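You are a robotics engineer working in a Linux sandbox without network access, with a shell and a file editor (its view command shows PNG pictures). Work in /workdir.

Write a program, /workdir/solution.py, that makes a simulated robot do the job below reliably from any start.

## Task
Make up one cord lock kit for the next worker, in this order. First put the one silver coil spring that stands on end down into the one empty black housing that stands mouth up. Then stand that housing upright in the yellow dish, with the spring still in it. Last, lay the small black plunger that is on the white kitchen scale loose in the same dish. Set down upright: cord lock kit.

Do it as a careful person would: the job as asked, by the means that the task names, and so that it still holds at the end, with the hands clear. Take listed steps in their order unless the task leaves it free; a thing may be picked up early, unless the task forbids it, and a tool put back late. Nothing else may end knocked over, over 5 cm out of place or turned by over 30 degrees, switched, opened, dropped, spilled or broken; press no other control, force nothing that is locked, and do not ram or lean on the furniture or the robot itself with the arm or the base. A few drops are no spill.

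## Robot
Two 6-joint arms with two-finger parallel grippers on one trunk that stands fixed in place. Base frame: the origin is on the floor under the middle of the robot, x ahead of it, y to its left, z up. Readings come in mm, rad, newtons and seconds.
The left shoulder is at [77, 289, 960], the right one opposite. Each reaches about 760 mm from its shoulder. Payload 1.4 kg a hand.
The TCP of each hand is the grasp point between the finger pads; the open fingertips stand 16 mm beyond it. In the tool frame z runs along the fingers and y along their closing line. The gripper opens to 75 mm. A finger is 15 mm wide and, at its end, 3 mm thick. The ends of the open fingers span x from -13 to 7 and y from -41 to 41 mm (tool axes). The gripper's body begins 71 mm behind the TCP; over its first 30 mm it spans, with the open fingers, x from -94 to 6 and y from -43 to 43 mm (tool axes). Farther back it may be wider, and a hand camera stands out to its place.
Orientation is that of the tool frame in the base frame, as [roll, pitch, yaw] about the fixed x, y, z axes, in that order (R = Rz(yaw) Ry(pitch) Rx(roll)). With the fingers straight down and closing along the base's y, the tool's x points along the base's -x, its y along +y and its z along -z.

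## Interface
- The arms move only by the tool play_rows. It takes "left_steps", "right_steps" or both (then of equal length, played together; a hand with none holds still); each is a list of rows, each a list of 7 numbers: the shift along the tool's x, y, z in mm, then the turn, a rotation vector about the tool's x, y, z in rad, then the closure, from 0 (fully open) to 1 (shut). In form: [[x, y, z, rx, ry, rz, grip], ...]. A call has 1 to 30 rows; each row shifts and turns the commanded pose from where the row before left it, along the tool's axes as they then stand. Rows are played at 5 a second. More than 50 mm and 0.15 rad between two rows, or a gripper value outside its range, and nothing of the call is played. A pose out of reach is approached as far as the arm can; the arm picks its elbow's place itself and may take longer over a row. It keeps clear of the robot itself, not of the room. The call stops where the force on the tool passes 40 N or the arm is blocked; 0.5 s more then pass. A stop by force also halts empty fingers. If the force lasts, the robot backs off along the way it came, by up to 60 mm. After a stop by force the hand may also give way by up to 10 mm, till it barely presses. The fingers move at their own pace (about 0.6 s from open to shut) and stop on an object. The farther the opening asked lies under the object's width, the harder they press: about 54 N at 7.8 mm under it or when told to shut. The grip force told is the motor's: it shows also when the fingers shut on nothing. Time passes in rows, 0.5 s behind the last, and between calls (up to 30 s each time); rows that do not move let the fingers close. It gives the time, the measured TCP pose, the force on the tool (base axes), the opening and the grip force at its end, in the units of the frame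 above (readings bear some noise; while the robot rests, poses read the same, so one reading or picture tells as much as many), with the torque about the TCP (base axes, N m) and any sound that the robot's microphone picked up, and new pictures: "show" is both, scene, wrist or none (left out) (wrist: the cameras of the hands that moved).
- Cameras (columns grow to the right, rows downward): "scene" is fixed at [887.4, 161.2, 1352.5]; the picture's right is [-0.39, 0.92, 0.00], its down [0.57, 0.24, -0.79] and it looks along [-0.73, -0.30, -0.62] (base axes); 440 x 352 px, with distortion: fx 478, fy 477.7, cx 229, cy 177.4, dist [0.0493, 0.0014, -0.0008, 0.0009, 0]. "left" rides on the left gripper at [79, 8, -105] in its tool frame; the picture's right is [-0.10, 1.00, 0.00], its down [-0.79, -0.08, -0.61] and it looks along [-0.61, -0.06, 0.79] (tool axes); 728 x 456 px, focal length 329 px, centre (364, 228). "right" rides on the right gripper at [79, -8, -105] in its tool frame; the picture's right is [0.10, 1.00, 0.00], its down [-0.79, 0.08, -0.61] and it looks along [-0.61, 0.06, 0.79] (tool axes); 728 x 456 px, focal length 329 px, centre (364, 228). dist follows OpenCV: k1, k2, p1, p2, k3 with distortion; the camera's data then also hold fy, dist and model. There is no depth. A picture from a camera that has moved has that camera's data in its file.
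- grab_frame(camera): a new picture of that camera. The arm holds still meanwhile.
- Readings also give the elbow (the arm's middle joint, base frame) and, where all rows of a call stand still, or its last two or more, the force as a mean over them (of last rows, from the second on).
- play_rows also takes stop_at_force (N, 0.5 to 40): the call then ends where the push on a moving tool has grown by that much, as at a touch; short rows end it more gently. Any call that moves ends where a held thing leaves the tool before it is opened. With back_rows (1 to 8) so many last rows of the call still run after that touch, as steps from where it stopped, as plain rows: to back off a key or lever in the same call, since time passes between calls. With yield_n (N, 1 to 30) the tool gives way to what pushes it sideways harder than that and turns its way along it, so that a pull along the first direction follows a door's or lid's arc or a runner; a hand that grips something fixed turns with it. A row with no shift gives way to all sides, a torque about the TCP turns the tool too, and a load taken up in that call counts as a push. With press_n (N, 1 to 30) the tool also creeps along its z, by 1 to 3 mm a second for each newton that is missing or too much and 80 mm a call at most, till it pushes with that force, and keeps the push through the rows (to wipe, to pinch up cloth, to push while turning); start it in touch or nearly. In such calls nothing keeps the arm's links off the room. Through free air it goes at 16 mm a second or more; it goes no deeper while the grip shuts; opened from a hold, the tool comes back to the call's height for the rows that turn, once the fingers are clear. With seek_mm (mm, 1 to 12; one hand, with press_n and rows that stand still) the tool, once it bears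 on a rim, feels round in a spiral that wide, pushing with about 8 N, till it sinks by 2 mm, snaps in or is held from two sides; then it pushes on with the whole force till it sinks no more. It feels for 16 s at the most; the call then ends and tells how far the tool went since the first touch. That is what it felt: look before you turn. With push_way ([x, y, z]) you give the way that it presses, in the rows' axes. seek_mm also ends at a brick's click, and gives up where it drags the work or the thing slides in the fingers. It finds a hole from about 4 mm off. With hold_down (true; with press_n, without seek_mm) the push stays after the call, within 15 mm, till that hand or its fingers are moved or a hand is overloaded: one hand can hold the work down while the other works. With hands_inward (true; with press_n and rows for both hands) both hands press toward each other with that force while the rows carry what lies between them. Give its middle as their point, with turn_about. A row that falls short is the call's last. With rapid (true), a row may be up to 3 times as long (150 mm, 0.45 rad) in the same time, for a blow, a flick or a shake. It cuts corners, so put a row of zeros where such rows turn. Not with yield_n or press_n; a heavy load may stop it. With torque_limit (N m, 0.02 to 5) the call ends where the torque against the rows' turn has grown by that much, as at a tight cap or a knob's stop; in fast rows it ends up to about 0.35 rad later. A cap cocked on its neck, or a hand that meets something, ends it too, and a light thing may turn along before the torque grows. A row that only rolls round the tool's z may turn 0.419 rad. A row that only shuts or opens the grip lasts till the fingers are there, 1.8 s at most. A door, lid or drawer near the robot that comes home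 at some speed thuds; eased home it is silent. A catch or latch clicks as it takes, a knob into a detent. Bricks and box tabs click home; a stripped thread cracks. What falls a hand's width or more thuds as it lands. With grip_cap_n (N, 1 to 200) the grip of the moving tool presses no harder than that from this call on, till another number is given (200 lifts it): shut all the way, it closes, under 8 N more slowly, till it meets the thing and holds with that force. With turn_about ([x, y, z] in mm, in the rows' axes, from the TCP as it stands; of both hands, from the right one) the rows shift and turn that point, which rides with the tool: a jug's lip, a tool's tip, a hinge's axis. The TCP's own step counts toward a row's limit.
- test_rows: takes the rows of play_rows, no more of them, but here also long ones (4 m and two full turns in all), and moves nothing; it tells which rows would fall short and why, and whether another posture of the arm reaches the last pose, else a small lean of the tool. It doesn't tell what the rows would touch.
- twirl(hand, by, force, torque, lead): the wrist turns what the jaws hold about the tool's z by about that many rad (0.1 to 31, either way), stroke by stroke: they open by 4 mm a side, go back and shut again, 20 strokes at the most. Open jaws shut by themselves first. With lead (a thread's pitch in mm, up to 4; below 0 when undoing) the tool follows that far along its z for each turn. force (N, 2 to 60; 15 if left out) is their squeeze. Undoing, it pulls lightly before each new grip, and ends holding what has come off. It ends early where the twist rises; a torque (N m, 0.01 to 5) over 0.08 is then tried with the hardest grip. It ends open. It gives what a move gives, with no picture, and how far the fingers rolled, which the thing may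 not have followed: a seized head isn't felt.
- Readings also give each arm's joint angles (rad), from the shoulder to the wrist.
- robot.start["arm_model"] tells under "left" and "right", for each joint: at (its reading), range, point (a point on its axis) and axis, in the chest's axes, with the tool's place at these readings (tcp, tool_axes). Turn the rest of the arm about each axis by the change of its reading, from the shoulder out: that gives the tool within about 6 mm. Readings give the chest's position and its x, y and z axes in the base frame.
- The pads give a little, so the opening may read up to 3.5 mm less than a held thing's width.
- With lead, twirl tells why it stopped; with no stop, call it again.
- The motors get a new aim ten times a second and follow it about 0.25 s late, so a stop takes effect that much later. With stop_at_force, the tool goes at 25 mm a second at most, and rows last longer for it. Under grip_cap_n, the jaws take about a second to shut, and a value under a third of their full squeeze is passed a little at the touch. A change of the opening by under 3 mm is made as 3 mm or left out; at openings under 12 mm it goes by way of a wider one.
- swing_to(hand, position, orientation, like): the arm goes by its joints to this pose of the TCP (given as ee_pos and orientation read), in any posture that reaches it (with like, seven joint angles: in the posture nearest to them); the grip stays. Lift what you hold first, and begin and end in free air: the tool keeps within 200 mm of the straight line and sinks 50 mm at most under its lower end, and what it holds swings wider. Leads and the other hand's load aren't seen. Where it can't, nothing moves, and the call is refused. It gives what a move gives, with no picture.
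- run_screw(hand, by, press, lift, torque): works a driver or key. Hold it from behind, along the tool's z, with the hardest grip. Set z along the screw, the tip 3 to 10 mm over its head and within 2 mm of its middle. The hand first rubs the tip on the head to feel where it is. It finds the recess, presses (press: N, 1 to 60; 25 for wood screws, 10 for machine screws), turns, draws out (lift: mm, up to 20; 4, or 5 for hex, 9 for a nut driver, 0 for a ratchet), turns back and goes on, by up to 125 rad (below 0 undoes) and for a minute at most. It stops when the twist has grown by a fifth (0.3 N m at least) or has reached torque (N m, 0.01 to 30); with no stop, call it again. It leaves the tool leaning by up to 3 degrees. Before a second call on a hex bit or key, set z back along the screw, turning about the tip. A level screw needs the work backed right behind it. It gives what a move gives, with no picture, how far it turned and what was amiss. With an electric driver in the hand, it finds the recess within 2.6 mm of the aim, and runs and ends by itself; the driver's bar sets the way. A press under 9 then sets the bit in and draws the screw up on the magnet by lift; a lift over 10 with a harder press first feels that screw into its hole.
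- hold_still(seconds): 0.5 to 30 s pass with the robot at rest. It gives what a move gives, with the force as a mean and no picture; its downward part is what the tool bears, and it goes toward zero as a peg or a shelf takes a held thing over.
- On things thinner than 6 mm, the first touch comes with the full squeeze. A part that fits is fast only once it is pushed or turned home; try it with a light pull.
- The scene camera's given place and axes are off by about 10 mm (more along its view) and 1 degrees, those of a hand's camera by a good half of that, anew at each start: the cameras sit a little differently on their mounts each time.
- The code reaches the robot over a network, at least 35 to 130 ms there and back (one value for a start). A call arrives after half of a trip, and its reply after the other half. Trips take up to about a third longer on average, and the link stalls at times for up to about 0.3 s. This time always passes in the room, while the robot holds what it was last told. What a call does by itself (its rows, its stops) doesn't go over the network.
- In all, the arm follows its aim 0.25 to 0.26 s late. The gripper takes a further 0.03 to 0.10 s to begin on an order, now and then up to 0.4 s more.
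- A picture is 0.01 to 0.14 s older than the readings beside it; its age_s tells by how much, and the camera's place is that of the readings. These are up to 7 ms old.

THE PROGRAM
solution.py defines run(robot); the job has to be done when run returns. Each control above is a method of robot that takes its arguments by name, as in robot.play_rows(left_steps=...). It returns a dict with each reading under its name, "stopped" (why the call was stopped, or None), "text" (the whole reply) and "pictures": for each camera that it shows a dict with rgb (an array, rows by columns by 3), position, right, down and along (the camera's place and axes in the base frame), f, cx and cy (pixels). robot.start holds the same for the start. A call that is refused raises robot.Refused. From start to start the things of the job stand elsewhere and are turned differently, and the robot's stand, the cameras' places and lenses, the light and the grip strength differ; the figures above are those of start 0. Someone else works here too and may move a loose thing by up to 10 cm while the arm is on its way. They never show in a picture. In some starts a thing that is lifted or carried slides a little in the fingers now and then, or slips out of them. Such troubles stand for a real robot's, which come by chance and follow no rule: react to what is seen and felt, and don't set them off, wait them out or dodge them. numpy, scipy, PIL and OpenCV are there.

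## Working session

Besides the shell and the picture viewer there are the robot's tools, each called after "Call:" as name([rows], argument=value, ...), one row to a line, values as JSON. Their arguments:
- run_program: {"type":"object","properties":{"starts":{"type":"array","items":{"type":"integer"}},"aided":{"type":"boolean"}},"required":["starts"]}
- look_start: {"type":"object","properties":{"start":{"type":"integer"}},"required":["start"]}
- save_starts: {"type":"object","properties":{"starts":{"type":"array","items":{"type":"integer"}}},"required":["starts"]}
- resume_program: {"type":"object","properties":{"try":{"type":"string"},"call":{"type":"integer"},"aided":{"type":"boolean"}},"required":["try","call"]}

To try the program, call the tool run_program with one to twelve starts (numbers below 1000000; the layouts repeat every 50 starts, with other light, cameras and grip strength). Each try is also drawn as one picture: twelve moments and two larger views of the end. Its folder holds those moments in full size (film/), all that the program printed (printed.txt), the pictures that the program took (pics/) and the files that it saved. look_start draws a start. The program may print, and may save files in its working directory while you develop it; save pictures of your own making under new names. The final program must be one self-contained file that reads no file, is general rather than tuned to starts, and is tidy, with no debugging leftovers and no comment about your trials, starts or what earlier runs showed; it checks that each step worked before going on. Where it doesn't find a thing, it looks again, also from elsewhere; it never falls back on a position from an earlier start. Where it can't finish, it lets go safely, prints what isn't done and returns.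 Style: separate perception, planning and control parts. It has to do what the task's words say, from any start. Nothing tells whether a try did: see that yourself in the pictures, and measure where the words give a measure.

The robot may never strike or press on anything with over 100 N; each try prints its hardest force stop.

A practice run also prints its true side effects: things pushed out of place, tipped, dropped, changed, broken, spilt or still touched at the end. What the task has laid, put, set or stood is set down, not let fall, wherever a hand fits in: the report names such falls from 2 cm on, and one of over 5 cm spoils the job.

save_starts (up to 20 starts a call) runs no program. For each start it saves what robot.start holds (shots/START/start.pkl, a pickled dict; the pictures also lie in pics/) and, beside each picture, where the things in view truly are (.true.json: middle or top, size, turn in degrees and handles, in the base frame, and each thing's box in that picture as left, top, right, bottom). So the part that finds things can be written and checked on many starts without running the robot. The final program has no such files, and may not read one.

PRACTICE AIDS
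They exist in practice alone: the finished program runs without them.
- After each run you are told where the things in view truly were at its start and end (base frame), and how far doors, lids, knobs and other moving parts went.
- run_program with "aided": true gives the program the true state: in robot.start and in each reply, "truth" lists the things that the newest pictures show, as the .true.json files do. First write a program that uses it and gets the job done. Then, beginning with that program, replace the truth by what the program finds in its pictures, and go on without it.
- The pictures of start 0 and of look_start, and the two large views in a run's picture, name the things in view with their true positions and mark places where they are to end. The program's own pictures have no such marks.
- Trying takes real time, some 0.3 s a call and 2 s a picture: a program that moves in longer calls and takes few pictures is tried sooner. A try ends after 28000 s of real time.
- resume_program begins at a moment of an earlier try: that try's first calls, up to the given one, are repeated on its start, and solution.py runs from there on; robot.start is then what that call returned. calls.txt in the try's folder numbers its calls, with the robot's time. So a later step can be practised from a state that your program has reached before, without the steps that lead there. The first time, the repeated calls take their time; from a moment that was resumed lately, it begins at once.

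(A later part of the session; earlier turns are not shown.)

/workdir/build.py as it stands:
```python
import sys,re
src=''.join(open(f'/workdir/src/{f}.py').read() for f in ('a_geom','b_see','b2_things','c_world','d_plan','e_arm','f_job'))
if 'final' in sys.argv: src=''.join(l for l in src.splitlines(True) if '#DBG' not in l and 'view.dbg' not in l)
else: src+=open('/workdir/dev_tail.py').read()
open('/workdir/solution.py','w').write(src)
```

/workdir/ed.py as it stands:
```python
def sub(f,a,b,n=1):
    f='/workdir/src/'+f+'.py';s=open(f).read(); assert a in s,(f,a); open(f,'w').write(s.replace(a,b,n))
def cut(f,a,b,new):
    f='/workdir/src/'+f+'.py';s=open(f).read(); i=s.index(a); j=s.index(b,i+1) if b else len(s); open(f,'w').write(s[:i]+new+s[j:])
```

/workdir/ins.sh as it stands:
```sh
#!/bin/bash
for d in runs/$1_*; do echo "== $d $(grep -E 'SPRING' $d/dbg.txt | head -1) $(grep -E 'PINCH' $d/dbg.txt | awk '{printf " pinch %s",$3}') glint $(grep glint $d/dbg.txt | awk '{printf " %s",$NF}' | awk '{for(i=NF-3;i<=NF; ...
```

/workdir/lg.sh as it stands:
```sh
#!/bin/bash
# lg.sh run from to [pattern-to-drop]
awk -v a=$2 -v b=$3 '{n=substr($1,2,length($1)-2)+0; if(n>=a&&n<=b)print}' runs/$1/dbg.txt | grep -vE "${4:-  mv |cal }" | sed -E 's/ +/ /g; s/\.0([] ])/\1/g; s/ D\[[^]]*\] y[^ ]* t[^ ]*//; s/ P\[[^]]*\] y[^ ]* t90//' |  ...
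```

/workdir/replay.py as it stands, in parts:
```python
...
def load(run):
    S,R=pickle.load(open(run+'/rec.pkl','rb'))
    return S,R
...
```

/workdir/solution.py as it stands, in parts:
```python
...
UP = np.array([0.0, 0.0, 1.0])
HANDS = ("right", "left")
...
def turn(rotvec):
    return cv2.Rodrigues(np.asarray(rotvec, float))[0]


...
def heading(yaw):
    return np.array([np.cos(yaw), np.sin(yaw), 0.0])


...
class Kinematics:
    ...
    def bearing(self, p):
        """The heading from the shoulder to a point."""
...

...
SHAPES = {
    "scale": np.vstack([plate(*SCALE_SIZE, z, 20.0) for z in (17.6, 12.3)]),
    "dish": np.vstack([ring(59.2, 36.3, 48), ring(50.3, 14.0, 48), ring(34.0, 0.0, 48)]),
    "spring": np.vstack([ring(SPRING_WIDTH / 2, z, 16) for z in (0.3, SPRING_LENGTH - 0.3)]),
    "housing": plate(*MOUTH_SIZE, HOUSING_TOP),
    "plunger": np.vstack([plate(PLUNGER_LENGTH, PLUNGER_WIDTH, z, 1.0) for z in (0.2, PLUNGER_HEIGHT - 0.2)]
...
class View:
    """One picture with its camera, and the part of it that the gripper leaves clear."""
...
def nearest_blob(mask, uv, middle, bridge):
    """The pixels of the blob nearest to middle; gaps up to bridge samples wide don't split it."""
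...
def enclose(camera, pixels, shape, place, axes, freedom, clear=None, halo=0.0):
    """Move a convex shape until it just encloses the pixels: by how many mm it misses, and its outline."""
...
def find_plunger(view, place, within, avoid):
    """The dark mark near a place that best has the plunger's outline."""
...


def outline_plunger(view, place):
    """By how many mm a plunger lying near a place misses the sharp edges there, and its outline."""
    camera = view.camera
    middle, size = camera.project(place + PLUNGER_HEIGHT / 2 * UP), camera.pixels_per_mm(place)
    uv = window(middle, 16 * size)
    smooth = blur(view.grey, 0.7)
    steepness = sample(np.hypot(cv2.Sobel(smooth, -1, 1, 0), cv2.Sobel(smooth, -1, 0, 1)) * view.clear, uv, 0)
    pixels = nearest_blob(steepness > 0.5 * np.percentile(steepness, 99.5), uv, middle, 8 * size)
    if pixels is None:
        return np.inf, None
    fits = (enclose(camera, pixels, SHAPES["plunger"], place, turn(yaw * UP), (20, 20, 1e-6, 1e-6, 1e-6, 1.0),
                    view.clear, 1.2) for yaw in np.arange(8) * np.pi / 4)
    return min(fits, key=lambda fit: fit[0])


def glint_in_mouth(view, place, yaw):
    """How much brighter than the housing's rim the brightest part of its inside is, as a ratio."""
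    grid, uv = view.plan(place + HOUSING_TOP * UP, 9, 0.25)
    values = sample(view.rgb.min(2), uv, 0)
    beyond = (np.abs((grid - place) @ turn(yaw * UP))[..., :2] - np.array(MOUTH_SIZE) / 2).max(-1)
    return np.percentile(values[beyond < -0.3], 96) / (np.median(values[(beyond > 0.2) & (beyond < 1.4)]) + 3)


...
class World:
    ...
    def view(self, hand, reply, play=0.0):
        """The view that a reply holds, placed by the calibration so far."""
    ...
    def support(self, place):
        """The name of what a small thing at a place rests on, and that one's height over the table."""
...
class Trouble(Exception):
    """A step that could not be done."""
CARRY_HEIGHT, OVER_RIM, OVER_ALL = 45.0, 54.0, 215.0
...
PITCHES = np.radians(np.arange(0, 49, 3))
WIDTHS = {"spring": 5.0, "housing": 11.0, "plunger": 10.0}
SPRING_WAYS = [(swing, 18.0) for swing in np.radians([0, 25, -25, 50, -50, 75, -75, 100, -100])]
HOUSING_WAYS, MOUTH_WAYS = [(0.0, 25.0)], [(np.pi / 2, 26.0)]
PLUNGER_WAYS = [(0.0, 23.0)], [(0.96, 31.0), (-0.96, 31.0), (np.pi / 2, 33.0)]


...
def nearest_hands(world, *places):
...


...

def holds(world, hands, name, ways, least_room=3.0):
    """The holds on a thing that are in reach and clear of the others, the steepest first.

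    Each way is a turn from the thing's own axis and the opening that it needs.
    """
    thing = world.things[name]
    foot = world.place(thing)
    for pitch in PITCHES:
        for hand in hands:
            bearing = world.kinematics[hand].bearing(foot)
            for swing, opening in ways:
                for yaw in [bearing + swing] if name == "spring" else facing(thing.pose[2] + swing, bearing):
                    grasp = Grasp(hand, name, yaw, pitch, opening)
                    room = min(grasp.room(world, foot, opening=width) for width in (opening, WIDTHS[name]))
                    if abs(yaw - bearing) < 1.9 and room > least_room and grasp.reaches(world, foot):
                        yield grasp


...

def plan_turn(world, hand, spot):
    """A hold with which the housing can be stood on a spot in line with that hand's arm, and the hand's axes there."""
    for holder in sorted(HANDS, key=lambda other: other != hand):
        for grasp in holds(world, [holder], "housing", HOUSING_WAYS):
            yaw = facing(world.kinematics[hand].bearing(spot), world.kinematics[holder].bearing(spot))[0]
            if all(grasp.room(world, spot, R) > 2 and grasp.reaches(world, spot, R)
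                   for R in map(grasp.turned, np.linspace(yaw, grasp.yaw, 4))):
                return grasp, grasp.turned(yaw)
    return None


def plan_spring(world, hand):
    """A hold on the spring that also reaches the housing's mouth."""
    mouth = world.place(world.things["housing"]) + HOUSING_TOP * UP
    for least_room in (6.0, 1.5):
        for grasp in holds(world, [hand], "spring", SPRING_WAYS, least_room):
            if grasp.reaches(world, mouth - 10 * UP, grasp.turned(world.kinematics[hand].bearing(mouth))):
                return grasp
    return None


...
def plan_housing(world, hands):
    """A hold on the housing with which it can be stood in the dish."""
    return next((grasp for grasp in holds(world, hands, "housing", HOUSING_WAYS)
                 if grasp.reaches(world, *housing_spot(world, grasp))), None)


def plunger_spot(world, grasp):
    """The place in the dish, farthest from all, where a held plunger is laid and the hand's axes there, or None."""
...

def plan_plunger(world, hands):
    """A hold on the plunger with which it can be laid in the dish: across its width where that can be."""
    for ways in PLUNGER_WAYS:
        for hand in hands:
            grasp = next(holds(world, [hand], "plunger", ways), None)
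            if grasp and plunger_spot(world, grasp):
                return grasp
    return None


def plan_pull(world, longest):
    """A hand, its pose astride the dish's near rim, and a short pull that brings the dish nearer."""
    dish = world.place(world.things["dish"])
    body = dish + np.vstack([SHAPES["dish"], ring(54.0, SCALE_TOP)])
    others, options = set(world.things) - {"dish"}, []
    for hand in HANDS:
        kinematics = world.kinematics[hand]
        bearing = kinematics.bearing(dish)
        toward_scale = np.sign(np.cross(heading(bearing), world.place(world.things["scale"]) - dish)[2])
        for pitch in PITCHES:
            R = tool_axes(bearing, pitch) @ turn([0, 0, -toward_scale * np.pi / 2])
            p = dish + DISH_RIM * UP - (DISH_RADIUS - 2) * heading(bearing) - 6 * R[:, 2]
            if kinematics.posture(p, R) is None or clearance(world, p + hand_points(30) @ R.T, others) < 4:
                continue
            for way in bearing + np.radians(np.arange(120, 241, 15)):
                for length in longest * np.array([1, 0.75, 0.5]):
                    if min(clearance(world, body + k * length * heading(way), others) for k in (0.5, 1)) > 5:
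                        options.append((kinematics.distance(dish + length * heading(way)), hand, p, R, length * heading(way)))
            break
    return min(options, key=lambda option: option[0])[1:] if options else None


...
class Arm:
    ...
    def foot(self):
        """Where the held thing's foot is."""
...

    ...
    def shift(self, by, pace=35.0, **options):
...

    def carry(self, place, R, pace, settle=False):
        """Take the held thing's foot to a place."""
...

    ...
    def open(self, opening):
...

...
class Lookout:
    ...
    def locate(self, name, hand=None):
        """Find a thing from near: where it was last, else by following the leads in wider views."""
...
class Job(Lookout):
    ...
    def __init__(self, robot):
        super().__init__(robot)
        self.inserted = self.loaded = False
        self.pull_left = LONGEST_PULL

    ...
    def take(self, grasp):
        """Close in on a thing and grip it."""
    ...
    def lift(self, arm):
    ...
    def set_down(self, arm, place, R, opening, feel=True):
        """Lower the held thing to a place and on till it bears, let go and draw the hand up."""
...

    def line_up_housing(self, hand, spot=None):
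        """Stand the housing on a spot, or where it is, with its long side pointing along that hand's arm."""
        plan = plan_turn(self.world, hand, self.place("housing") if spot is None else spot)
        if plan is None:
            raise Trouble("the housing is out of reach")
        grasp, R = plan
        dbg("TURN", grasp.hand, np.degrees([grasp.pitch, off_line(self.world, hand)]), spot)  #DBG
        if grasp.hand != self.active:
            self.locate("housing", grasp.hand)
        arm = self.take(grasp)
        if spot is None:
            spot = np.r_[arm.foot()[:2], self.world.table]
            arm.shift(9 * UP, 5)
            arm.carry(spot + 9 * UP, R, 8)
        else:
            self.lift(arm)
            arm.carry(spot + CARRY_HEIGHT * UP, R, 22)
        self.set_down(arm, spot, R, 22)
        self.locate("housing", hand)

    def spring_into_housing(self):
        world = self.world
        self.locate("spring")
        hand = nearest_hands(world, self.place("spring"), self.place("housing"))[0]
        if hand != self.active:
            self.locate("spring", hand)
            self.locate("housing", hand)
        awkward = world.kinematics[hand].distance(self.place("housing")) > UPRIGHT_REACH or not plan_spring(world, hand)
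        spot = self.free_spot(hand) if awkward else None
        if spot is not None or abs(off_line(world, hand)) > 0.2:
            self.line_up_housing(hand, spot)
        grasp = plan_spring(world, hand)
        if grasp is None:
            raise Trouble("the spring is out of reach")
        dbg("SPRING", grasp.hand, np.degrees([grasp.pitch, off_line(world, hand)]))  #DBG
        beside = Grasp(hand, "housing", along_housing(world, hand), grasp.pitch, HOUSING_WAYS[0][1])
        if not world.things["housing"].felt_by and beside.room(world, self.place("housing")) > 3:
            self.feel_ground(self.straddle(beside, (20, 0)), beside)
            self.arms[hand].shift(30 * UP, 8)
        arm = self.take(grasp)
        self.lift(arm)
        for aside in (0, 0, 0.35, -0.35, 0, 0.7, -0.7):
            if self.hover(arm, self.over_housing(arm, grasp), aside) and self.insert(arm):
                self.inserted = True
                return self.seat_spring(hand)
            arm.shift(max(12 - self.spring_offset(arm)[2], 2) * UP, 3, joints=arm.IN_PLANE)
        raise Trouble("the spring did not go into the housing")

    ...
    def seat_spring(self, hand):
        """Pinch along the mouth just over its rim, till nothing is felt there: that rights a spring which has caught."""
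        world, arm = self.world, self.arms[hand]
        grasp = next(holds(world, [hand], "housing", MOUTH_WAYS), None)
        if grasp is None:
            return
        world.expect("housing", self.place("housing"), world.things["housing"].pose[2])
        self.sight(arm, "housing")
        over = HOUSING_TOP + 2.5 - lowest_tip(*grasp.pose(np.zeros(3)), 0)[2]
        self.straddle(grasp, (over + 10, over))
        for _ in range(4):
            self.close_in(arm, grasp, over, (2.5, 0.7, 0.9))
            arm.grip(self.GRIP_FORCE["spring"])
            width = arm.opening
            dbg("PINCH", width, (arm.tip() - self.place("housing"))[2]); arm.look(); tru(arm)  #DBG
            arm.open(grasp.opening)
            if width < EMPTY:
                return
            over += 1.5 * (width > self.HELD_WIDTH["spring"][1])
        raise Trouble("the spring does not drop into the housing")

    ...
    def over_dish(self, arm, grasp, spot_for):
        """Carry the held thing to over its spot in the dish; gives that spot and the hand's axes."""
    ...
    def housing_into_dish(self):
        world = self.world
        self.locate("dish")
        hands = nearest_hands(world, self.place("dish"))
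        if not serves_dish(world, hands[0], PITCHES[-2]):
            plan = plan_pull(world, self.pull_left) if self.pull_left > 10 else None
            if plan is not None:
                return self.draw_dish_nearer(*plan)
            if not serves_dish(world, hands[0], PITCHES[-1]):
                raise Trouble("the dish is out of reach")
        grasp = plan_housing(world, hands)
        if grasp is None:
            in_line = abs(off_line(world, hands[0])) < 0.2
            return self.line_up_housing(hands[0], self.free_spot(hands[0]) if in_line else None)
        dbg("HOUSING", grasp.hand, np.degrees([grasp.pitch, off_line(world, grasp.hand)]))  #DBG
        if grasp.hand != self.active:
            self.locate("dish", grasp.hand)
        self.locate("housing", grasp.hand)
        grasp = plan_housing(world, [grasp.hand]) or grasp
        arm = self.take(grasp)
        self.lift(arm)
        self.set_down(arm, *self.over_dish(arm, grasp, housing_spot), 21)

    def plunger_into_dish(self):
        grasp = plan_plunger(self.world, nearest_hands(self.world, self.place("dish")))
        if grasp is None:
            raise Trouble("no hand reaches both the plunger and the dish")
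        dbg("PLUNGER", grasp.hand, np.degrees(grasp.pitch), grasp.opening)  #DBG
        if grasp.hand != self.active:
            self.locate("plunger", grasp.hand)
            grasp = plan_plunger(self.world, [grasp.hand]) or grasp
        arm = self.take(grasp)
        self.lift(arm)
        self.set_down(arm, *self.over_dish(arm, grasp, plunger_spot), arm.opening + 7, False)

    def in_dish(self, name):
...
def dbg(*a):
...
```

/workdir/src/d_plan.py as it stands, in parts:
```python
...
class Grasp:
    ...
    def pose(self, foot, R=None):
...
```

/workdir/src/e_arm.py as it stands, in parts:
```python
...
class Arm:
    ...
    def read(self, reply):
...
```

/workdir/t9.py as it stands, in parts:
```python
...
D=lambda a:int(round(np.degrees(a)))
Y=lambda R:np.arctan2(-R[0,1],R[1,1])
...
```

View /workdir/m.png

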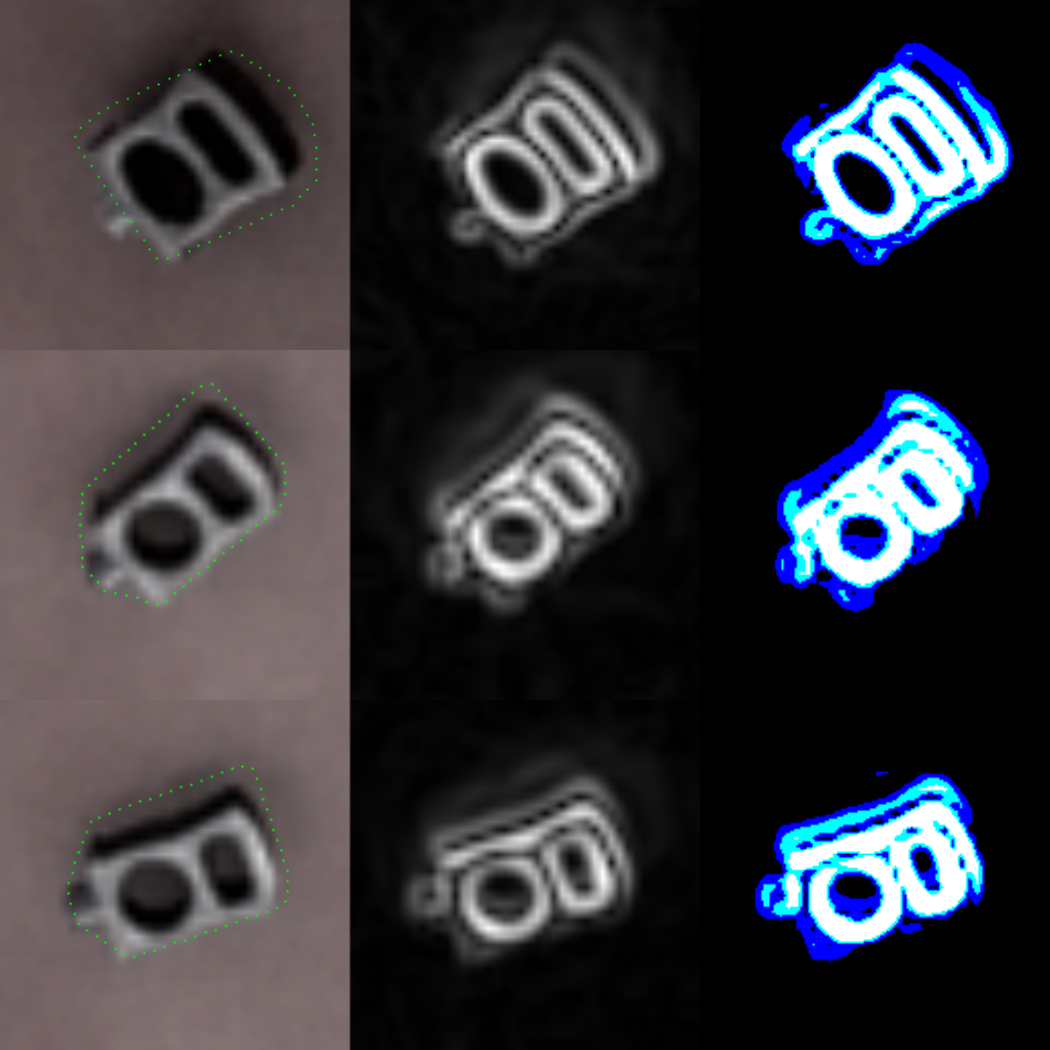

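```bash
cd /workdir && cat > p5.py <<'EOF'
from ed import *
cut('b2_things', '    pixels = nearest_blob(steepness > 0.5', 'def glint_in_mouth(', '''    fits = [(np.inf, None)]
    for share in (0.5, 0.2):
        pixels = nearest_blob(steepness > share * np.percentile(steepness, 99.5), uv, middle, 8 * size)
        if pixels is not None and min(miss for miss, _ in fits) > 0.6:
            fits += [enclose(camera, pixels, SHAPES["plunger"], place, turn(yaw * UP), (20, 20, 1e-6, 1e-6, 1e-6, 1.0),
                             view.clear, 1.2) for yaw in np.arange(8) * np.pi / 4]
    return min(fits, key=lambda fit: fit[0])


''')
sub('d_plan', '''SPRING_WAYS = [(swing, 18.0) for swing in np.radians([0, 25, -25, 50, -50, 75, -75, 100, -100])]
HOUSING_WAYS, MOUTH_WAYS = [(0.0, 25.0)], [(np.pi / 2, 26.0)]
PLUNGER_WAYS = [(0.0, 23.0)], [(0.96, 31.0), (-0.96, 31.0), (np.pi / 2, 33.0)]
''', '''WAYS = {"spring": [(swing, 18.0) for swing in np.radians([0, 25, -25, 50, -50, 75, -75, 100, -100])],
        "housing": [(0.0, 25.0)], "plunger": [(0.0, 23.0)]}
ALONG_MOUTH = [(np.pi / 2, 26.0)]
''')
sub('d_plan', 'def holds(world, hands, name, ways, least_room=3.0):', 'def holds(world, hands, name, least_room=3.0, ways=None):')
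sub('d_plan', '            for swing, opening in ways:', '            for swing, opening in ways or WAYS[name]:')
sub('d_plan', '''def plan_turn(world, hand, spot):
    """A hold with which the housing can be stood on a spot in line with that hand's arm, and the hand's axes there."""
    for holder in sorted(HANDS, key=lambda other: other != hand):
        for grasp in holds(world, [holder], "housing", HOUSING_WAYS):''', '''def plan_turn(world, holders, name, hand, spot):
    """A hold with which a thing can be put on a spot in line with that hand's arm, and the holder's axes there."""
    for holder in holders:
        for grasp in holds(world, [holder], name):''')
sub('d_plan', 'holds(world, [hand], "spring", SPRING_WAYS, least_room)', 'holds(world, [hand], "spring", least_room)')
sub('d_plan', 'holds(world, hands, "housing", HOUSING_WAYS)', 'holds(world, hands, "housing")')
cut('d_plan', 'def plan_plunger(', 'def plan_pull(', '''def plan_plunger(world, hands, flattest):
    """A hold on the plunger, leaning no more than that, with which it can be laid in the dish."""
    grasps = (next(holds(world, [hand], "plunger"), None) for hand in hands)
    return next((grasp for grasp in grasps if grasp and grasp.pitch <= flattest and plunger_spot(world, grasp)), None)


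def nearer_spot(world, hand):
    """A place for the plunger that is nearer to that hand, on what it lies on."""
    place = world.place(world.things["plunger"])
    way = -heading(world.kinematics[hand].bearing(place))
    steps = [step for step in (40, 20) if world.support(place + (step + 25) * way) == world.support(place)]
    return place + max(steps, default=0) * way


''')
cut('f_job', '    def line_up_housing(', '    def spring_into_housing(', '''    def line_up(self, name, hand, spot=None):
        """Put a thing on a spot, or where it is, with its long side pointing along that hand's arm."""
        place = self.place(name)
        holders = nearest_hands(self.world, place) if name == "plunger" else sorted(HANDS, key=lambda other: other != hand)
        plan = plan_turn(self.world, holders, name, hand, place if spot is None else spot)
        if plan is None:
            raise Trouble(f"the {name} is out of reach")
        grasp, R = plan
        dbg("TURN", name, grasp.hand, np.degrees(grasp.pitch), spot)  #DBG
        if grasp.hand != self.active:
            self.locate(name, grasp.hand)
        arm = self.take(grasp)
        spot = arm.held.origin[0] if spot is None else np.r_[spot[:2], arm.held.origin[0][2]]
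        height = 9 if name == "plunger" or np.linalg.norm(spot - arm.foot()) < 10 else CARRY_HEIGHT
        arm.shift(height * UP, 7, tolerance=15)
        arm.carry(spot + height * UP, R, 8 if height < 10 else 22)
        self.set_down(arm, spot, R, 22)
        self.locate(name, hand)

''')
sub('f_job', 'self.line_up_housing(hand, spot)', 'self.line_up("housing", hand, spot)')
sub('f_job', 'self.line_up_housing(hands[0], ', 'self.line_up("housing", hands[0], ')
sub('f_job', 'HOUSING_WAYS[0][1]', 'WAYS["housing"][0][1]')
sub('f_job', 'holds(world, [hand], "housing", MOUTH_WAYS)', 'holds(world, [hand], "housing", ways=ALONG_MOUTH)')
cut('f_job', '    def plunger_into_dish(', '        arm = self.take(grasp)\n        self.lift(arm)\n        self.set_down(arm, *self.over_dish(arm, grasp, plunger_spot)', '''    def plunger_into_dish(self):
        world = self.world
        hands = nearest_hands(world, self.place("dish"))
        grasp = plan_plunger(world, hands, PITCHES[-1] if self.plunger_turned else PITCHES[-3])
        if grasp is None:
            self.plunger_turned = True
            return self.line_up("plunger", hands[0], nearer_spot(world, hands[0]))
        dbg("PLUNGER", grasp.hand, np.degrees(grasp.pitch), grasp.opening)  #DBG
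        if grasp.hand != self.active:
            self.locate("plunger", grasp.hand)
            grasp = plan_plunger(world, [grasp.hand], PITCHES[-1]) or grasp
''')
sub('f_job', 'self.inserted = self.loaded = False', 'self.inserted = self.loaded = self.plunger_turned = False')
EOF
python p5.py && python build.py && python -c "import solution" && cat > t83.py <<'EOF'
import pickle,numpy as np
from solution import *
vs,place=pickle.load(open('pl_dark.pkl','rb'))
for pic,clear in vs:
    v=View(pic);v.clear=clear
    e=find_plunger(v,place,70,[]); print(v.dbg, e and (e.place,np.degrees(e.yaw)))
EOF
python t83.py; cat t9.py
```

```text
0.5034880303708522 (array([ 512.1, -100.2,  751.1]), -20.017406269328287)
0.4242523250108362 (array([ 511.1, -103.2,  751.1]), -18.402326462431997)
0.49908088038095927 (array([ 512.7, -106.0,  751.1]), -18.117927254452855)
from lib import *
D=lambda a:int(round(np.degrees(a)))
Y=lambda R:np.arctan2(-R[0,1],R[1,1])
for s in range(35):
    S=shot(s);T=truth(s);W=World(S);t0=time.time()
    sc=T['kitchen scale'];syaw=np.radians(sc['yaw']-90)
    W.expect('scale',ctr(sc),syaw);W.expect('dish',ctr(T['yellow dish']));W.expect('spring',ctr(T['coil spring']))
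    h=T['cord lock housing with spring'];W.expect('housing',ctr(h),np.radians(h['yaw']))
    pl=T['cord lock plunger'];W.expect('plunger',ctr(pl),np.radians(pl['yaw']-90))
    P=lambda n:W.place(W.things[n])
    out='%2d'%s
    try:
        hand=nearest_hands(W,P('spring'),P('housing'))[0]
        far=W.kinematics[hand].distance(P('housing'))>UPRIGHT_REACH or not plan_spring(W,hand);spot=(work_spots(W,hand)[0] if far else P('housing'))
        if far: out+=' MOVE %s'%(spot-P('housing'))[:2].round()
        if far or abs(off_line(W,hand))>0.18:
            g,R=plan_turn(W,hand,spot);y=Y(R);W.things['housing'].pose[:2]=spot[:2];out+=' T %s p%2d by%4d'%(g.hand[0],D(g.pitch),D(y-g.yaw));W.things['housing'].pose[2]=y
        else: out+=' '*15
        g=plan_spring(W,hand);b=Grasp(hand,'housing',along_housing(W,hand),g.pitch,25)
        out+=' S %s p%2d room %3.0f %3.0f hroom %3.0f'%(hand[0],D(g.pitch),g.room(W,P('spring')),g.room(W,P('spring')-11.5*UP),b.room(W,P('housing')-9*UP));del W.things['spring']
        if not any(serves_dish(W,h,PITCHES[-2]) for h in HANDS):
            h,p,R,by=plan_pull(W,41.);W.things['dish'].pose[:2]+=by[:2];out+=' PULL %s %d'%(h[0],D(np.arccos(-R[2,2])))
        hands=nearest_hands(W,P('dish'))
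        g=plan_housing(W,hands)
        if g is None:
            g,R=plan_turn(W,hands[0],P('housing'));y=Y(R);out+=' T %s p%2d by%4d'%(g.hand[0],D(g.pitch),D(y-g.yaw));W.things['housing'].pose[2]=y
            g=plan_housing(W,hands)
        d,R=housing_spot(W,g)
        out+=' | H %s p%2d off %4d'%(g.hand[0],D(g.pitch),D(g.yaw-W.kinematics[g.hand].bearing(P('housing'))))
        W.expect('housing',d,Y(R))
        g=plan_plunger(W);sp,R=plunger_spot(W,g)
        out+=' | P %s p%2d>%2d o%d off %4d sep %.0f z%.0f'%(g.hand[0],D(g.pitch),D(np.arccos(min(1,-R[2,2]))),g.opening,D(g.yaw-W.kinematics[g.hand].bearing(P('plunger'))),np.linalg.norm(sp-d),sp[2]-757)
    except (TypeError,AttributeError) as e: out+=' FAIL'
    print(out,'%.1fs'%(time.time()-t0))
```

```bash
cd /workdir && python - <<'EOF'
s=open('t9.py').read()
s=s.replace("plan_turn(W,hand,spot)","plan_turn(W,sorted(HANDS,key=lambda o:o!=hand),'housing',hand,spot)").replace("plan_turn(W,hands[0],P('housing'))","plan_turn(W,hands,'housing',hands[0],P('housing'))")
s=s.replace("        g=plan_plunger(W);sp,R=plunger_spot(W,g)\n","""        g=plan_plunger(W,hands,PITCHES[-3])
        if g is None:
            sp=nearer_spot(W,hands[0]);g,R=plan_turn(W,nearest_hands(W,P('plunger')),'plunger',hands[0],sp);y=Y(R);out+=' PT %s p%2d by%4d mv%d'%(g.hand[0],D(g.pitch),D(y-g.yaw),np.linalg.norm(sp-P('plunger')));W.things['plunger'].pose[:3]=[*sp[:2],y]
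            g=plan_plunger(W,hands,PITCHES[-1])
        sp,R=plunger_spot(W,g)
""")
open('t9.py','w').write(s)
EOF
head -20 lib.py; timeout 560 python t9.py | sed -E 's/ room.*hroom +[0-9]+//'
```

```text
import pickle,json,glob,sys,time
for _f in ('a_geom','b_see','b2_things','c_world','d_plan'): exec(compile(open(f'/workdir/src/{_f}.py').read(),_f,'exec'),globals())
np.set_printoptions(suppress=True,linewidth=220,precision=2)
def loadlog(p):
    L=pickle.load(open(p+'/log.pkl','rb'));return L,{t['name']:t for t in L[0][2].get('truth',[])}
def truth(s):
    T={}
    for f in sorted(glob.glob(f'shots/{s}/pics/*.true.json')):
        J=json.load(open(f)); J=J if isinstance(J,list) else J.get('things',J)
        for t in J: T.setdefault(t['name'],t)
    return T
def shot(s): return pickle.load(open(f'shots/{s}/start.pkl','rb'))
def ctr(t): return np.array(t.get('centre',t.get('top')),float)
class Plot:
    def __init__(s,xl,yl,title='',w=400,h=260,gx=None,gy=None):
        s.xl,s.yl,s.w,s.h=xl,yl,w,h;s.im=np.full((h,w,3),255,np.uint8)
        for g,l,ax in((gx,xl,0),(gy,yl,1)):
            if g:
                for t in np.arange(np.ceil(l[0]/g)*g,l[1],g):
                    a,b=(s.px(t,yl[0]),s.px(t,yl[1])) if ax==0 else (s.px(xl[0],t),s.px(xl[1],t))
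 0 T r p 0 by  46 S r p 0 | H r p 6 off    0 | P r p21>21 o23 off  -48 sep 33 z1 0.4s
 1 T r p 0 by -30 S r p 0 | H r p15 off    0 | P r p30>30 o23 off  -41 sep 31 z1 0.5s
 2 T l p 0 by -66 S l p 0 | H l p33 off    0 | P l p 0>33 o23 off   10 sep 29 z5 1.2s
 3 T r p 0 by -23 S r p 0 | H r p39 off    0 | P r p 0>39 o23 off  -40 sep 31 z6 1.2s
 4 T r p 0 by -80 S r p 0 | H l p27 off   88 | P l p 0>27 o23 off   22 sep 31 z5 1.4s
 5 MOVE [-32. -32.] T r p 0 by -83 S r p 0 | H l p27 off  -86 | P l p 0>24 o23 off   11 sep 28 z4 0.9s
 6 T r p 0 by  54 S r p 0 | H r p42 off    0 | P r p21>42 o23 off  -52 sep 29 z4 1.6s
 7 T r p 0 by -14 S r p 0 | H l p45 off   88 | P l p 0>45 o23 off   20 sep 29 z7 1.4s
 8 T r p 0 by -46 S r p 0 | H r p39 off    0 | P r p 3>39 o23 off  -41 sep 30 z6 1.3s
 9 T r p 0 by  61 S r p 0 PULL r 33 | H r p45 off    0 PT l p12 by  41 mv39 | P r p33>48 o23 off    0 sep 28 z3 2.1s
10 MOVE [-53. -53.] T r p 6 by -60 S r p 0 | H r p 9 off    0 | P r p39>39 o23 off  -54 sep 31 z1 0.5s
11 MOVE [-101.   27.] T l p21 by  55 S l p 0 | H l p33 off    0 | P l p 0>33 o23 off   17 sep 31 z5 1.3s
12 T r p 0 by  70 S r p 0 | H r p15 off    0 | P r p 0>15 o23 off  -47 sep 33 z3 1.5s
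13                S r p 0 | H r p 0 off   -4 | P r p 0> 0 o23 off  -51 sep 30 z1 0.3s
14 MOVE [-30.   0.] T r p 0 by -27 S r p 0 PULL r 33 | H r p45 off    0 | P l p18>48 o23 off   20 sep 32 z5 2.2s
15 T l p 0 by -59 S l p 0 | H l p21 off    0 | P r p27>27 o23 off   59 sep 34 z1 0.7s
16 MOVE [-145.  -39.] T r p42 by -56 S r p 0 PULL r 30 | H r p42 off    0 | P l p15>48 o23 off   20 sep 29 z5 1.8s
17 T r p 0 by -70 S r p 0 PULL l 33 | H l p45 off   77 | P l p 0>45 o23 off   18 sep 30 z7 1.6s
18 T r p 0 by -43 S r p 0 | H r p27 off    0 | P r p21>27 o23 off  -54 sep 32 z2 1.3s
19 MOVE [-43. -12.] T r p 0 by  51 S r p 0 | H r p39 off    0 | P r p30>39 o23 off  -41 sep 31 z2 1.3s
20 T r p 0 by  55 S r p 0 | H r p30 off    0 | P r p30>30 o23 off  -49 sep 29 z1 0.8s
21 T r p 0 by  67 S r p 0 | H r p33 off    0 | P r p 0>33 o23 off  -48 sep 31 z5 1.4s
22 T r p 0 by  58 S r p 0 | H r p42 off    0 | P r p42>42 o23 off  -37 sep 31 z1 1.1s
23 MOVE [-58. -16.] T r p 6 by -10 S r p 0 | H l p15 off  -83 | P l p 0>15 o23 off   21 sep 34 z3 1.8s
24 T r p 0 by -33 S r p 0 | H r p33 off    0 | P r p24>33 o23 off  -49 sep 28 z2 1.4s
25 T r p 0 by  31 S r p 0 | H r p15 off    0 | P r p 6>15 o23 off  -51 sep 31 z2 1.7s
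26 T r p 0 by -15 S r p 0 | H r p15 off    0 | P r p 3>15 o23 off  -51 sep 31 z3 1.3s
27 MOVE [-72. -19.] T r p 9 by -40 S r p 0 | H r p39 off    0 PT l p39 by  35 mv39 | P r p36>42 o23 off    0 sep 33 z2 1.7s
28 T l p 0 by  83 S l p 0 | H l p18 off    0 | P r p42>42 o23 off  -58 sep 38 z1 0.7s
29 T r p 0 by  84 S r p 0 | H r p33 off    0 | P r p 6>33 o23 off  -49 sep 28 z5 1.4s
30 T l p 0 by  67 S l p 0 | H l p27 off    0 | P l p 0>24 o23 off   17 sep 30 z4 1.6s
31 T r p 0 by -76 S r p 0 | H r p45 off    0 | P l p 0>42 o23 off   32 sep 30 z6 1.1s
32 T r p 0 by -25 S r p 0 | H r p 3 off    0 | P r p24>24 o23 off  -43 sep 33 z1 0.4s
33 T r p 0 by -32 S r p 0 | H r p 0 off    0 | P r p21>21 o23 off  -54 sep 33 z1 0.4s
34 T r p 0 by -48 S r p 0 | H r p33 off    0 | P r p 0>30 o23 off  -47 sep 31 z5 1.4s
```

Call:
run_program(starts=[264,309,327,316,278,272,260,281])

```text
start 264: the program ran to its end; ended at 763 s after 348 calls; force stops 0; side effects: none; picture: runs/042_start264/film.png
truly, at the start (base frame, mm): coil spring middle [458.0, -169.0, 758.0], turned -61.0 degrees; housing pocket top [446.0, -63.0, 752.0], turned 61.0 degrees; cord lock housing with spring middle [446.0, -63.0, 762.0], turned 61.0 degrees; yellow dish top [718.0, -25.0, 757.0], turned -168.0 degrees; cord lock plunger middle [561.0, 120.0, 771.0], turned 90.0 degrees; kitchen scale middle [595.0, 150.0, 759.0], turned 90.0 degrees; kitchen scale tare button middle [681.0, 205.0, 769.0], slid to -0.0 (shut 0.0, open 2.0); yellow parts dish middle [718.0, -25.0, 769.0], turned -168.0 degrees
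truly, at the end (base frame, mm): housing pocket top [685.0, -60.0, 759.0], turned 23.0 degrees; cord lock housing with spring middle [685.0, -60.0, 769.0], turned 23.0 degrees; yellow dish top [687.0, -41.0, 757.0], turned -170.0 degrees; cord lock plunger middle [677.0, -31.0, 760.0], turned 110.0 degrees
truly, parts that move: kitchen scale tare button slides from 0 (shut) to 2 (open) mm: -0 at the start, -0 to -0 on the way, -0 at the end

start 309: the program ran to its end; ended at 648 s after 301 calls; force stops 0; side effects: none; picture: runs/042_start309/film.png
truly, at the start (base frame, mm): coil spring middle [385.0, -95.0, 758.0], turned -89.0 degrees; housing pocket top [455.0, -111.0, 752.0], turned 145.0 degrees; cord lock housing with spring middle [455.0, -111.0, 762.0], turned 145.0 degrees; yellow dish top [725.0, -35.0, 757.0], turned 9.0 degrees; cord lock plunger middle [537.0, 120.0, 771.0], turned 90.0 degrees; kitchen scale middle [571.0, 150.0, 759.0], turned 90.0 degrees; kitchen scale tare button middle [657.0, 205.0, 769.0], slid to -0.0 (shut 0.0, open 2.0)
truly, at the end (base frame, mm): housing pocket top [688.0, -70.0, 759.0], turned -160.0 degrees; cord lock housing with spring middle [688.0, -70.0, 769.0], turned -160.0 degrees; yellow dish top [695.0, -50.0, 757.0], turned 7.0 degrees; cord lock plunger middle [682.0, -37.0, 760.0], turned 113.0 degrees; kitchen scale middle [571.0, 150.0, 759.0], turned 90.0 degrees
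truly, parts that move: kitchen scale tare button slides from 0 (shut) to 2 (open) mm: -0 at the start, -0 to -0 on the way, -0 at the end
243 the plunger is no longer where it was

start 327: the program ran to its end; ended at 589 s after 275 calls; force stops 0; side effects: none; picture: runs/042_start327/film.png
truly, at the start (base frame, mm): coil spring middle [441.0, -146.0, 758.0], turned 164.0 degrees; housing pocket top [471.0, -29.0, 752.0], turned -103.0 degrees; cord lock housing with spring middle [471.0, -29.0, 762.0], turned -103.0 degrees; yellow dish top [689.0, -172.0, 757.0], turned 172.0 degrees; cord lock plunger middle [590.0, 70.0, 771.0], turned 90.0 degrees; kitchen scale middle [624.0, 100.0, 759.0], turned 90.0 degrees
truly, at the end (base frame, mm): housing pocket top [686.0, -190.0, 759.0], turned -169.0 degrees; cord lock housing with spring middle [686.0, -190.0, 769.0], turned -169.0 degrees; yellow dish top [689.0, -172.0, 757.0], turned 172.0 degrees; cord lock plunger middle [680.0, -157.0, 760.0], turned 101.0 degrees
truly, parts that move: kitchen scale tare button slides from 0 (shut) to 2 (open) mm: -0 at the start, -0 to -0 on the way, -0 at the end; cord lock button slides from 0 (shut) to 4 (open) mm: -0 at the start, -0 to -0 on the way, -0 at the end

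start 316: the program ran to its end; ended at 550 s after 257 calls; force stops 0; side effects: none; picture: runs/042_start316/film.png
truly, at the start (base frame, mm): coil spring middle [426.0, -119.0, 758.0], turned -59.0 degrees; housing pocket top [559.0, -20.0, 752.0], turned 90.0 degrees; cord lock housing with spring middle [559.0, -20.0, 762.0], turned 90.0 degrees; yellow dish top [702.0, -33.0, 757.0], turned -79.0 degrees; cord lock plunger middle [545.0, 120.0, 771.0], turned 90.0 degrees; kitchen scale middle [579.0, 150.0, 759.0], turned 90.0 degrees; kitchen scale tare button middle [665.0, 205.0, 769.0], slid to -0.0 (shut 0.0, open 2.0)
truly, at the end (base frame, mm): housing pocket top [662.0, -61.0, 759.0], turned 22.0 degrees; cord lock housing with spring middle [662.0, -61.0, 769.0], turned 22.0 degrees; yellow dish top [665.0, -42.0, 757.0], turned -74.0 degrees; cord lock plunger middle [654.0, -31.0, 760.0], turned 39.0 degrees; cord lock housing middle [615.0, 527.0, 756.0], turned 79.0 degrees; cord lock housing middle [640.0, 490.0, 756.0], turned 119.0 degrees; kitchen scale middle [579.0, 150.0, 759.0], turned 90.0 degrees; cord lock plunger middle [624.0, 551.0, 759.0], turned -11.0 degrees; cord lock plunger middle [608.0, 576.0, 755.0], turned 146.0 degrees; cord lock plunger middle [639.0, 539.0, 759.0], turned -151.0 degrees; cord lock housing middle [665.0, 480.0, 756.0], turned 46.0 degrees; cord lock plunger middle [618.0, 593.0, 753.0], turned 60.0 degrees
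truly, parts that move: kitchen scale tare button slides from 0 (shut) to 2 (open) mm: -0 at the start, -0 to -0 on the way, -0 at the end

start 278: the program ran to its end; ended at 470 s after 223 calls; force stops 0; side effects: none; picture: runs/042_start278/film.png
truly, at the start (base frame, mm): coil spring middle [283.0, -112.0, 758.0], turned -82.0 degrees; housing pocket top [397.0, 101.0, 752.0], turned -114.0 degrees; cord lock housing with spring middle [397.0, 101.0, 762.0], turned -114.0 degrees; yellow dish top [454.0, -76.0, 757.0], turned 23.0 degrees; cord lock plunger middle [366.0, 184.0, 771.0], turned 90.0 degrees; kitchen scale middle [400.0, 214.0, 759.0], turned 90.0 degrees; kitchen scale tare button middle [486.0, 269.0, 769.0], slid to -0.0 (shut 0.0, open 2.0); yellow parts dish middle [454.0, -76.0, 769.0], turned 23.0 degrees; bottle cap middle [600.0, 364.0, 940.0], turned 90.0 degrees; green drinking bottle middle [600.0, 364.0, 849.0], turned 90.0 degrees
truly, at the end (base frame, mm): housing pocket top [438.0, -80.0, 759.0], turned -45.0 degrees; cord lock housing with spring middle [438.0, -80.0, 769.0], turned -45.0 degrees; yellow dish top [454.0, -76.0, 757.0], turned 23.0 degrees; cord lock plunger middle [474.0, -66.0, 760.0], turned 120.0 degrees; kitchen scale middle [400.0, 214.0, 759.0], turned 90.0 degrees; kitchen scale tare button middle [486.0, 269.0, 769.0], slid to -0.0 (shut 0.0, open 2.0); yellow parts dish middle [454.0, -76.0, 769.0], turned 23.0 degrees
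truly, parts that move: kitchen scale tare button slides from 0 (shut) to 2 (open) mm: -0 at the start, -0 to -0 on the way, -0 at the end

start 272: the program ran to its end; ended at 527 s after 254 calls; force stops 0; side effects: none; picture: runs/042_start272/film.png
truly, at the start (base frame, mm): coil spring middle [511.0, -130.0, 758.0], turned 90.0 degrees; housing pocket top [425.0, -85.0, 752.0], turned 152.0 degrees; cord lock housing with spring middle [425.0, -85.0, 762.0], turned 152.0 degrees; yellow dish top [669.0, -76.0, 757.0], turned -22.0 degrees; cord lock plunger middle [547.0, 70.0, 771.0], turned 90.0 degrees; kitchen scale middle [581.0, 100.0, 759.0], turned 90.0 degrees; kitchen scale tare button middle [667.0, 155.0, 769.0], slid to -0.0 (shut 0.0, open 2.0); yellow parts dish middle [669.0, -76.0, 769.0], turned -22.0 degrees; bottle cap middle [781.0, 250.0, 940.0], turned 90.0 degrees; green drinking bottle middle [781.0, 250.0, 849.0], turned 90.0 degrees; cord lock housing middle [640.0, 440.0, 756.0], turned 119.0 degrees
truly, at the end (base frame, mm): housing pocket top [668.0, -95.0, 759.0], turned -160.0 degrees; cord lock housing with spring middle [668.0, -95.0, 769.0], turned -160.0 degrees; yellow dish top [669.0, -76.0, 757.0], turned -22.0 degrees; cord lock plunger middle [658.0, -66.0, 760.0], turned 107.0 degrees
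truly, parts that move: kitchen scale tare button slides from 0 (shut) to 2 (open) mm: -0 at the start, -0 to -0 on the way, -0 at the end; cord lock button slides from 0 (shut) to 4 (open) mm: -0 at the start, -0 to -0 on the way, -0 at the end

start 260: the program ran to its end; ended at 553 s after 249 calls; force stops 0; side effects: none; picture: runs/042_start260/film.png
truly, at the start (base frame, mm): coil spring middle [309.0, -165.0, 758.0], turned -37.0 degrees; housing pocket top [360.0, 88.0, 752.0], turned 114.0 degrees; cord lock housing with spring middle [360.0, 88.0, 762.0], turned 114.0 degrees; yellow dish top [501.0, -73.0, 757.0], turned -99.0 degrees; cord lock plunger middle [396.0, 170.0, 771.0], turned 90.0 degrees; yellow parts dish middle [501.0, -73.0, 769.0], turned -99.0 degrees; kitchen scale middle [430.0, 200.0, 759.0], turned 90.0 degrees; kitchen scale tare button middle [516.0, 255.0, 769.0], slid to -0.0 (shut 0.0, open 2.0); bottle cap middle [630.0, 350.0, 940.0], turned 90.0 degrees; hand brush middle [730.0, -90.0, 789.0], turned 180.0 degrees; green drinking bottle middle [630.0, 350.0, 849.0], turned 90.0 degrees
truly, at the end (base frame, mm): housing pocket top [502.0, -91.0, 759.0], turned 26.0 degrees; cord lock housing with spring middle [502.0, -91.0, 769.0], turned 26.0 degrees; yellow dish top [501.0, -73.0, 757.0], turned -99.0 degrees; cord lock plunger middle [502.0, -60.0, 760.0], turned 97.0 degrees; kitchen scale middle [430.0, 200.0, 759.0], turned 90.0 degrees; kitchen scale tare button middle [516.0, 255.0, 769.0], slid to -0.0 (shut 0.0, open 2.0); yellow parts dish middle [501.0, -73.0, 769.0], turned -99.0 degrees
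truly, parts that move: kitchen scale tare button slides from 0 (shut) to 2 (open) mm: -0 at the start, -0 to -0 on the way, -0 at the end

start 281: the program ran to its end; ended at 532 s after 245 calls; force stops 0; side effects: none; picture: runs/042_start281/film.png
truly, at the start (base frame, mm): coil spring middle [389.0, -215.0, 758.0], turned 74.0 degrees; housing pocket top [386.0, -161.0, 752.0], turned -81.0 degrees; cord lock housing with spring middle [386.0, -161.0, 762.0], turned -81.0 degrees; yellow dish top [658.0, 4.0, 757.0], turned -78.0 degrees; cord lock plunger middle [429.0, 70.0, 771.0], turned 90.0 degrees; kitchen scale middle [463.0, 100.0, 759.0], turned 90.0 degrees; kitchen scale tare button middle [549.0, 155.0, 769.0], slid to -0.0 (shut 0.0, open 2.0); bottle cap middle [663.0, 250.0, 940.0], turned 90.0 degrees
truly, at the end (base frame, mm): housing pocket top [652.0, -14.0, 759.0], turned -153.0 degrees; cord lock housing with spring middle [652.0, -14.0, 769.0], turned -153.0 degrees; yellow dish top [658.0, 4.0, 757.0], turned -78.0 degrees; cord lock plunger middle [635.0, 17.0, 760.0], turned 60.0 degrees; kitchen scale middle [463.0, 100.0, 759.0], turned 90.0 degrees; kitchen scale tare button middle [549.0, 155.0, 769.0], slid to -0.0 (shut 0.0, open 2.0); green drinking bottle middle [663.0, 250.0, 849.0], turned 90.0 degrees
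truly, parts that move: kitchen scale tare button slides from 0 (shut) to 2 (open) mm: -0 at the start, -0 to -0 on the way, -0 at the end; cord lock button slides from 0 (shut) to 4 (open) mm: -0 at the start, -0 to -0 on the way, -0 at the end
```

```bash
cd /workdir; cp -r src src_042; ./ins.sh 042; for d in runs/042_*; do echo "$d $(grep -E 'PLUNGER|TURN plunger|gripped plunger|take plunger|feel plunger' $d/dbg.txt | awk '/TURN/{printf " | TURN %s %s",$4,$5} /PLUNGER/{printf " | %s %s %s",$3,$4,$5} /feel/{printf " feel %s",$4} /take plunger/{m=$0; n++} /gripped/{sub(/.*miss/,"",m); printf " n=%d miss%s -> %s %s",n,m,$4,$5; n=0}')"; done; ./lg.sh 042_start309 226 256 | cut -c1-120
```

```text
== runs/042_start260 [91] SPRING right [0.0 0.7]  pinch 0.00 glint  1.30 2.20 1.86 1.11
[135] aim [0.8 0.1 6.2] :: 4.50F:0.6/3.1 5.80T:-0.1/5.7
== runs/042_start264 [58] SPRING right [0.0 0.3]  pinch 0.00 glint  0.84 0.71 0.87 0.70
[94] aim [0.1 0.2 5.5] :: 4.50F:1.0/1.4
[109] aim [-0.2 -0.0 4.3] :: 4.50F:1.2/2.5 5.80F:2.5/4.7
[120] aim [0.7 0.3 5.1] :: 4.50F:1.1/2.8 5.80F:1.0/4.7 5.80T:0.9/5.1 5.80T:-0.3/8.2 5.80T:1.9/4.8 5.80T:1.9/3.7 5.80T:-0.9/7.9 5.80T:-0.4/6.4
[145] aim [-0.7 -0.3 4.8] :: 4.50F:-0.5/4.0
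== runs/042_start272 [67] SPRING right [ 0.0 -1.1]  pinch 0.00 glint  2.38 1.27 1.98 2.37
[105] aim [ 0.7 -0.2 5.5] :: 4.50F:1.5/2.8
[116] aim [ 0.7 -0.2 5.3] :: 4.50F:1.1/3.2 5.80T:0.4/7.7
== runs/042_start278 [59] SPRING left [0.0 0.3]  pinch 0.00 glint  2.46 3.23 2.41 1.57
[95] aim [-0.6 0.1 5.6] :: 4.50F:-1.3/4.6 5.80T:-0.6/6.1
== runs/042_start281 [64] SPRING right [0.0 0.4]  pinch 0.00 glint  0.70 3.30 1.27 2.42
[102] aim [-0.8 0.1 6.4] :: 4.50F:-0.5/4.1 5.80T:-1.5/7.0 5.80T:1.1/4.7 5.80T:-0.7/6.8
== runs/042_start309 [56] SPRING right [ 0.0 -0.1]  pinch 0.00 glint  0.88 0.74 0.84 0.71
[90] aim [-0.0 -0.2 5.0] :: 4.50F:0.4/1.3
[101] aim [-0.9 0.1 5.8] :: 4.50F:-1.3/4.6 5.80T:0.2/6.3
== runs/042_start316 [59] SPRING right [0.0 0.3]  pinch 0.00 glint  0.61 2.30 0.76 0.71
[99] aim [ 0.1 -0.1 6.7] :: 4.50F:0.3/4.1
== runs/042_start327 [62] SPRING right [0.0 0.4]  pinch 0.00 glint  1.95 2.33 2.94 2.40
[98] aim [ 0.5 -0.1 6.3] :: 4.50F:-0.3/2.9 5.80F:-0.4/5.5
runs/042_start260  | right 39.00 23.00 feel 0.79 n=2 miss [-0.7 -1.4 -0.6] -> 9.70 11.40
runs/042_start264  | TURN left 21.00 feel 0.73 n=2 miss [-2.4  0.7 -2.2] -> 9.30 16.20 | right 36.00 23.00 feel -0.03 n=2 miss [-0.2  0.3 -1.4] -> 8.90 17.30
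runs/042_start272  | right 39.00 23.00 feel -0.07 n=2 miss [-1.6 -0.3 -0.8] -> 9.50 28.10
runs/042_start278  | right 39.00 23.00 feel 0.76 n=2 miss [-0.2 -0.6 -2.2] -> 8.30 26.40
runs/042_start281  | left 0.00 23.00 feel 0.44 n=3 miss [-1.0  0.2 -1.1] -> 9.30 18.10
runs/042_start309  | TURN left 12.00 feel 0.02 | right 48.00 23.00 feel 0.84 n=3 miss [-1.3 -1.5 -0.5] -> 8.60 23.50
runs/042_start316  | left 15.00 23.00 feel 0.32 n=3 miss [-0.3 -0.0 -0.4] -> 9.20 19.10
runs/042_start327  | TURN left 39.00 feel 0.13 n=2 miss [ 0.4 -0.1 -1.0] -> 9.60 12.70 | right 39.00 23.00 feel 0.63 n=2 miss [ 0.3  0.3 -0.9] -> 9.30 22.90
[227] see plunger [-44.1 -17.2 -0] -178 0.43
[229] see plunger [-0.5 -0.3 -0] -177 0.40
[231] see plunger [-0.6 -1 -0] -176 0.47
[231] TURN plunger left 12.00 [502.2 104.2 766.1]
[233] see plunger [-0.1 3.5 -0] -178 0.36
[236] see plunger [-1.6 -0.7 -0] -178 0.34
[238] see plunger [ 0 -0.2 -0] -178 0.30
[240] feel plunger 0.02 [ 3.9 -2.1 4.7]
[241] see plunger [-3.5 -0.5 0] 14 0.98
[241] felt 0.69 750.74 [-1.1 0 2.4]
[243] see plunger [-0.8 -1.3 0] 18 0.80
[243] TROUBLE the plunger is no longer where it was
[249] see housing [-0.6 1.5 0] 22 0.75 glint 0.88
[251] see housing [ 1.5 -2.5 0] 18 0.65 glint 0.74
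[255] see plunger [ 2.5 -0.9 -0] -178 0.43
```

```bash
cd /workdir && python vw.py runs/042_start309 236 238 241 243 w=60 k=5 n=2
```

```text
(no output)
```

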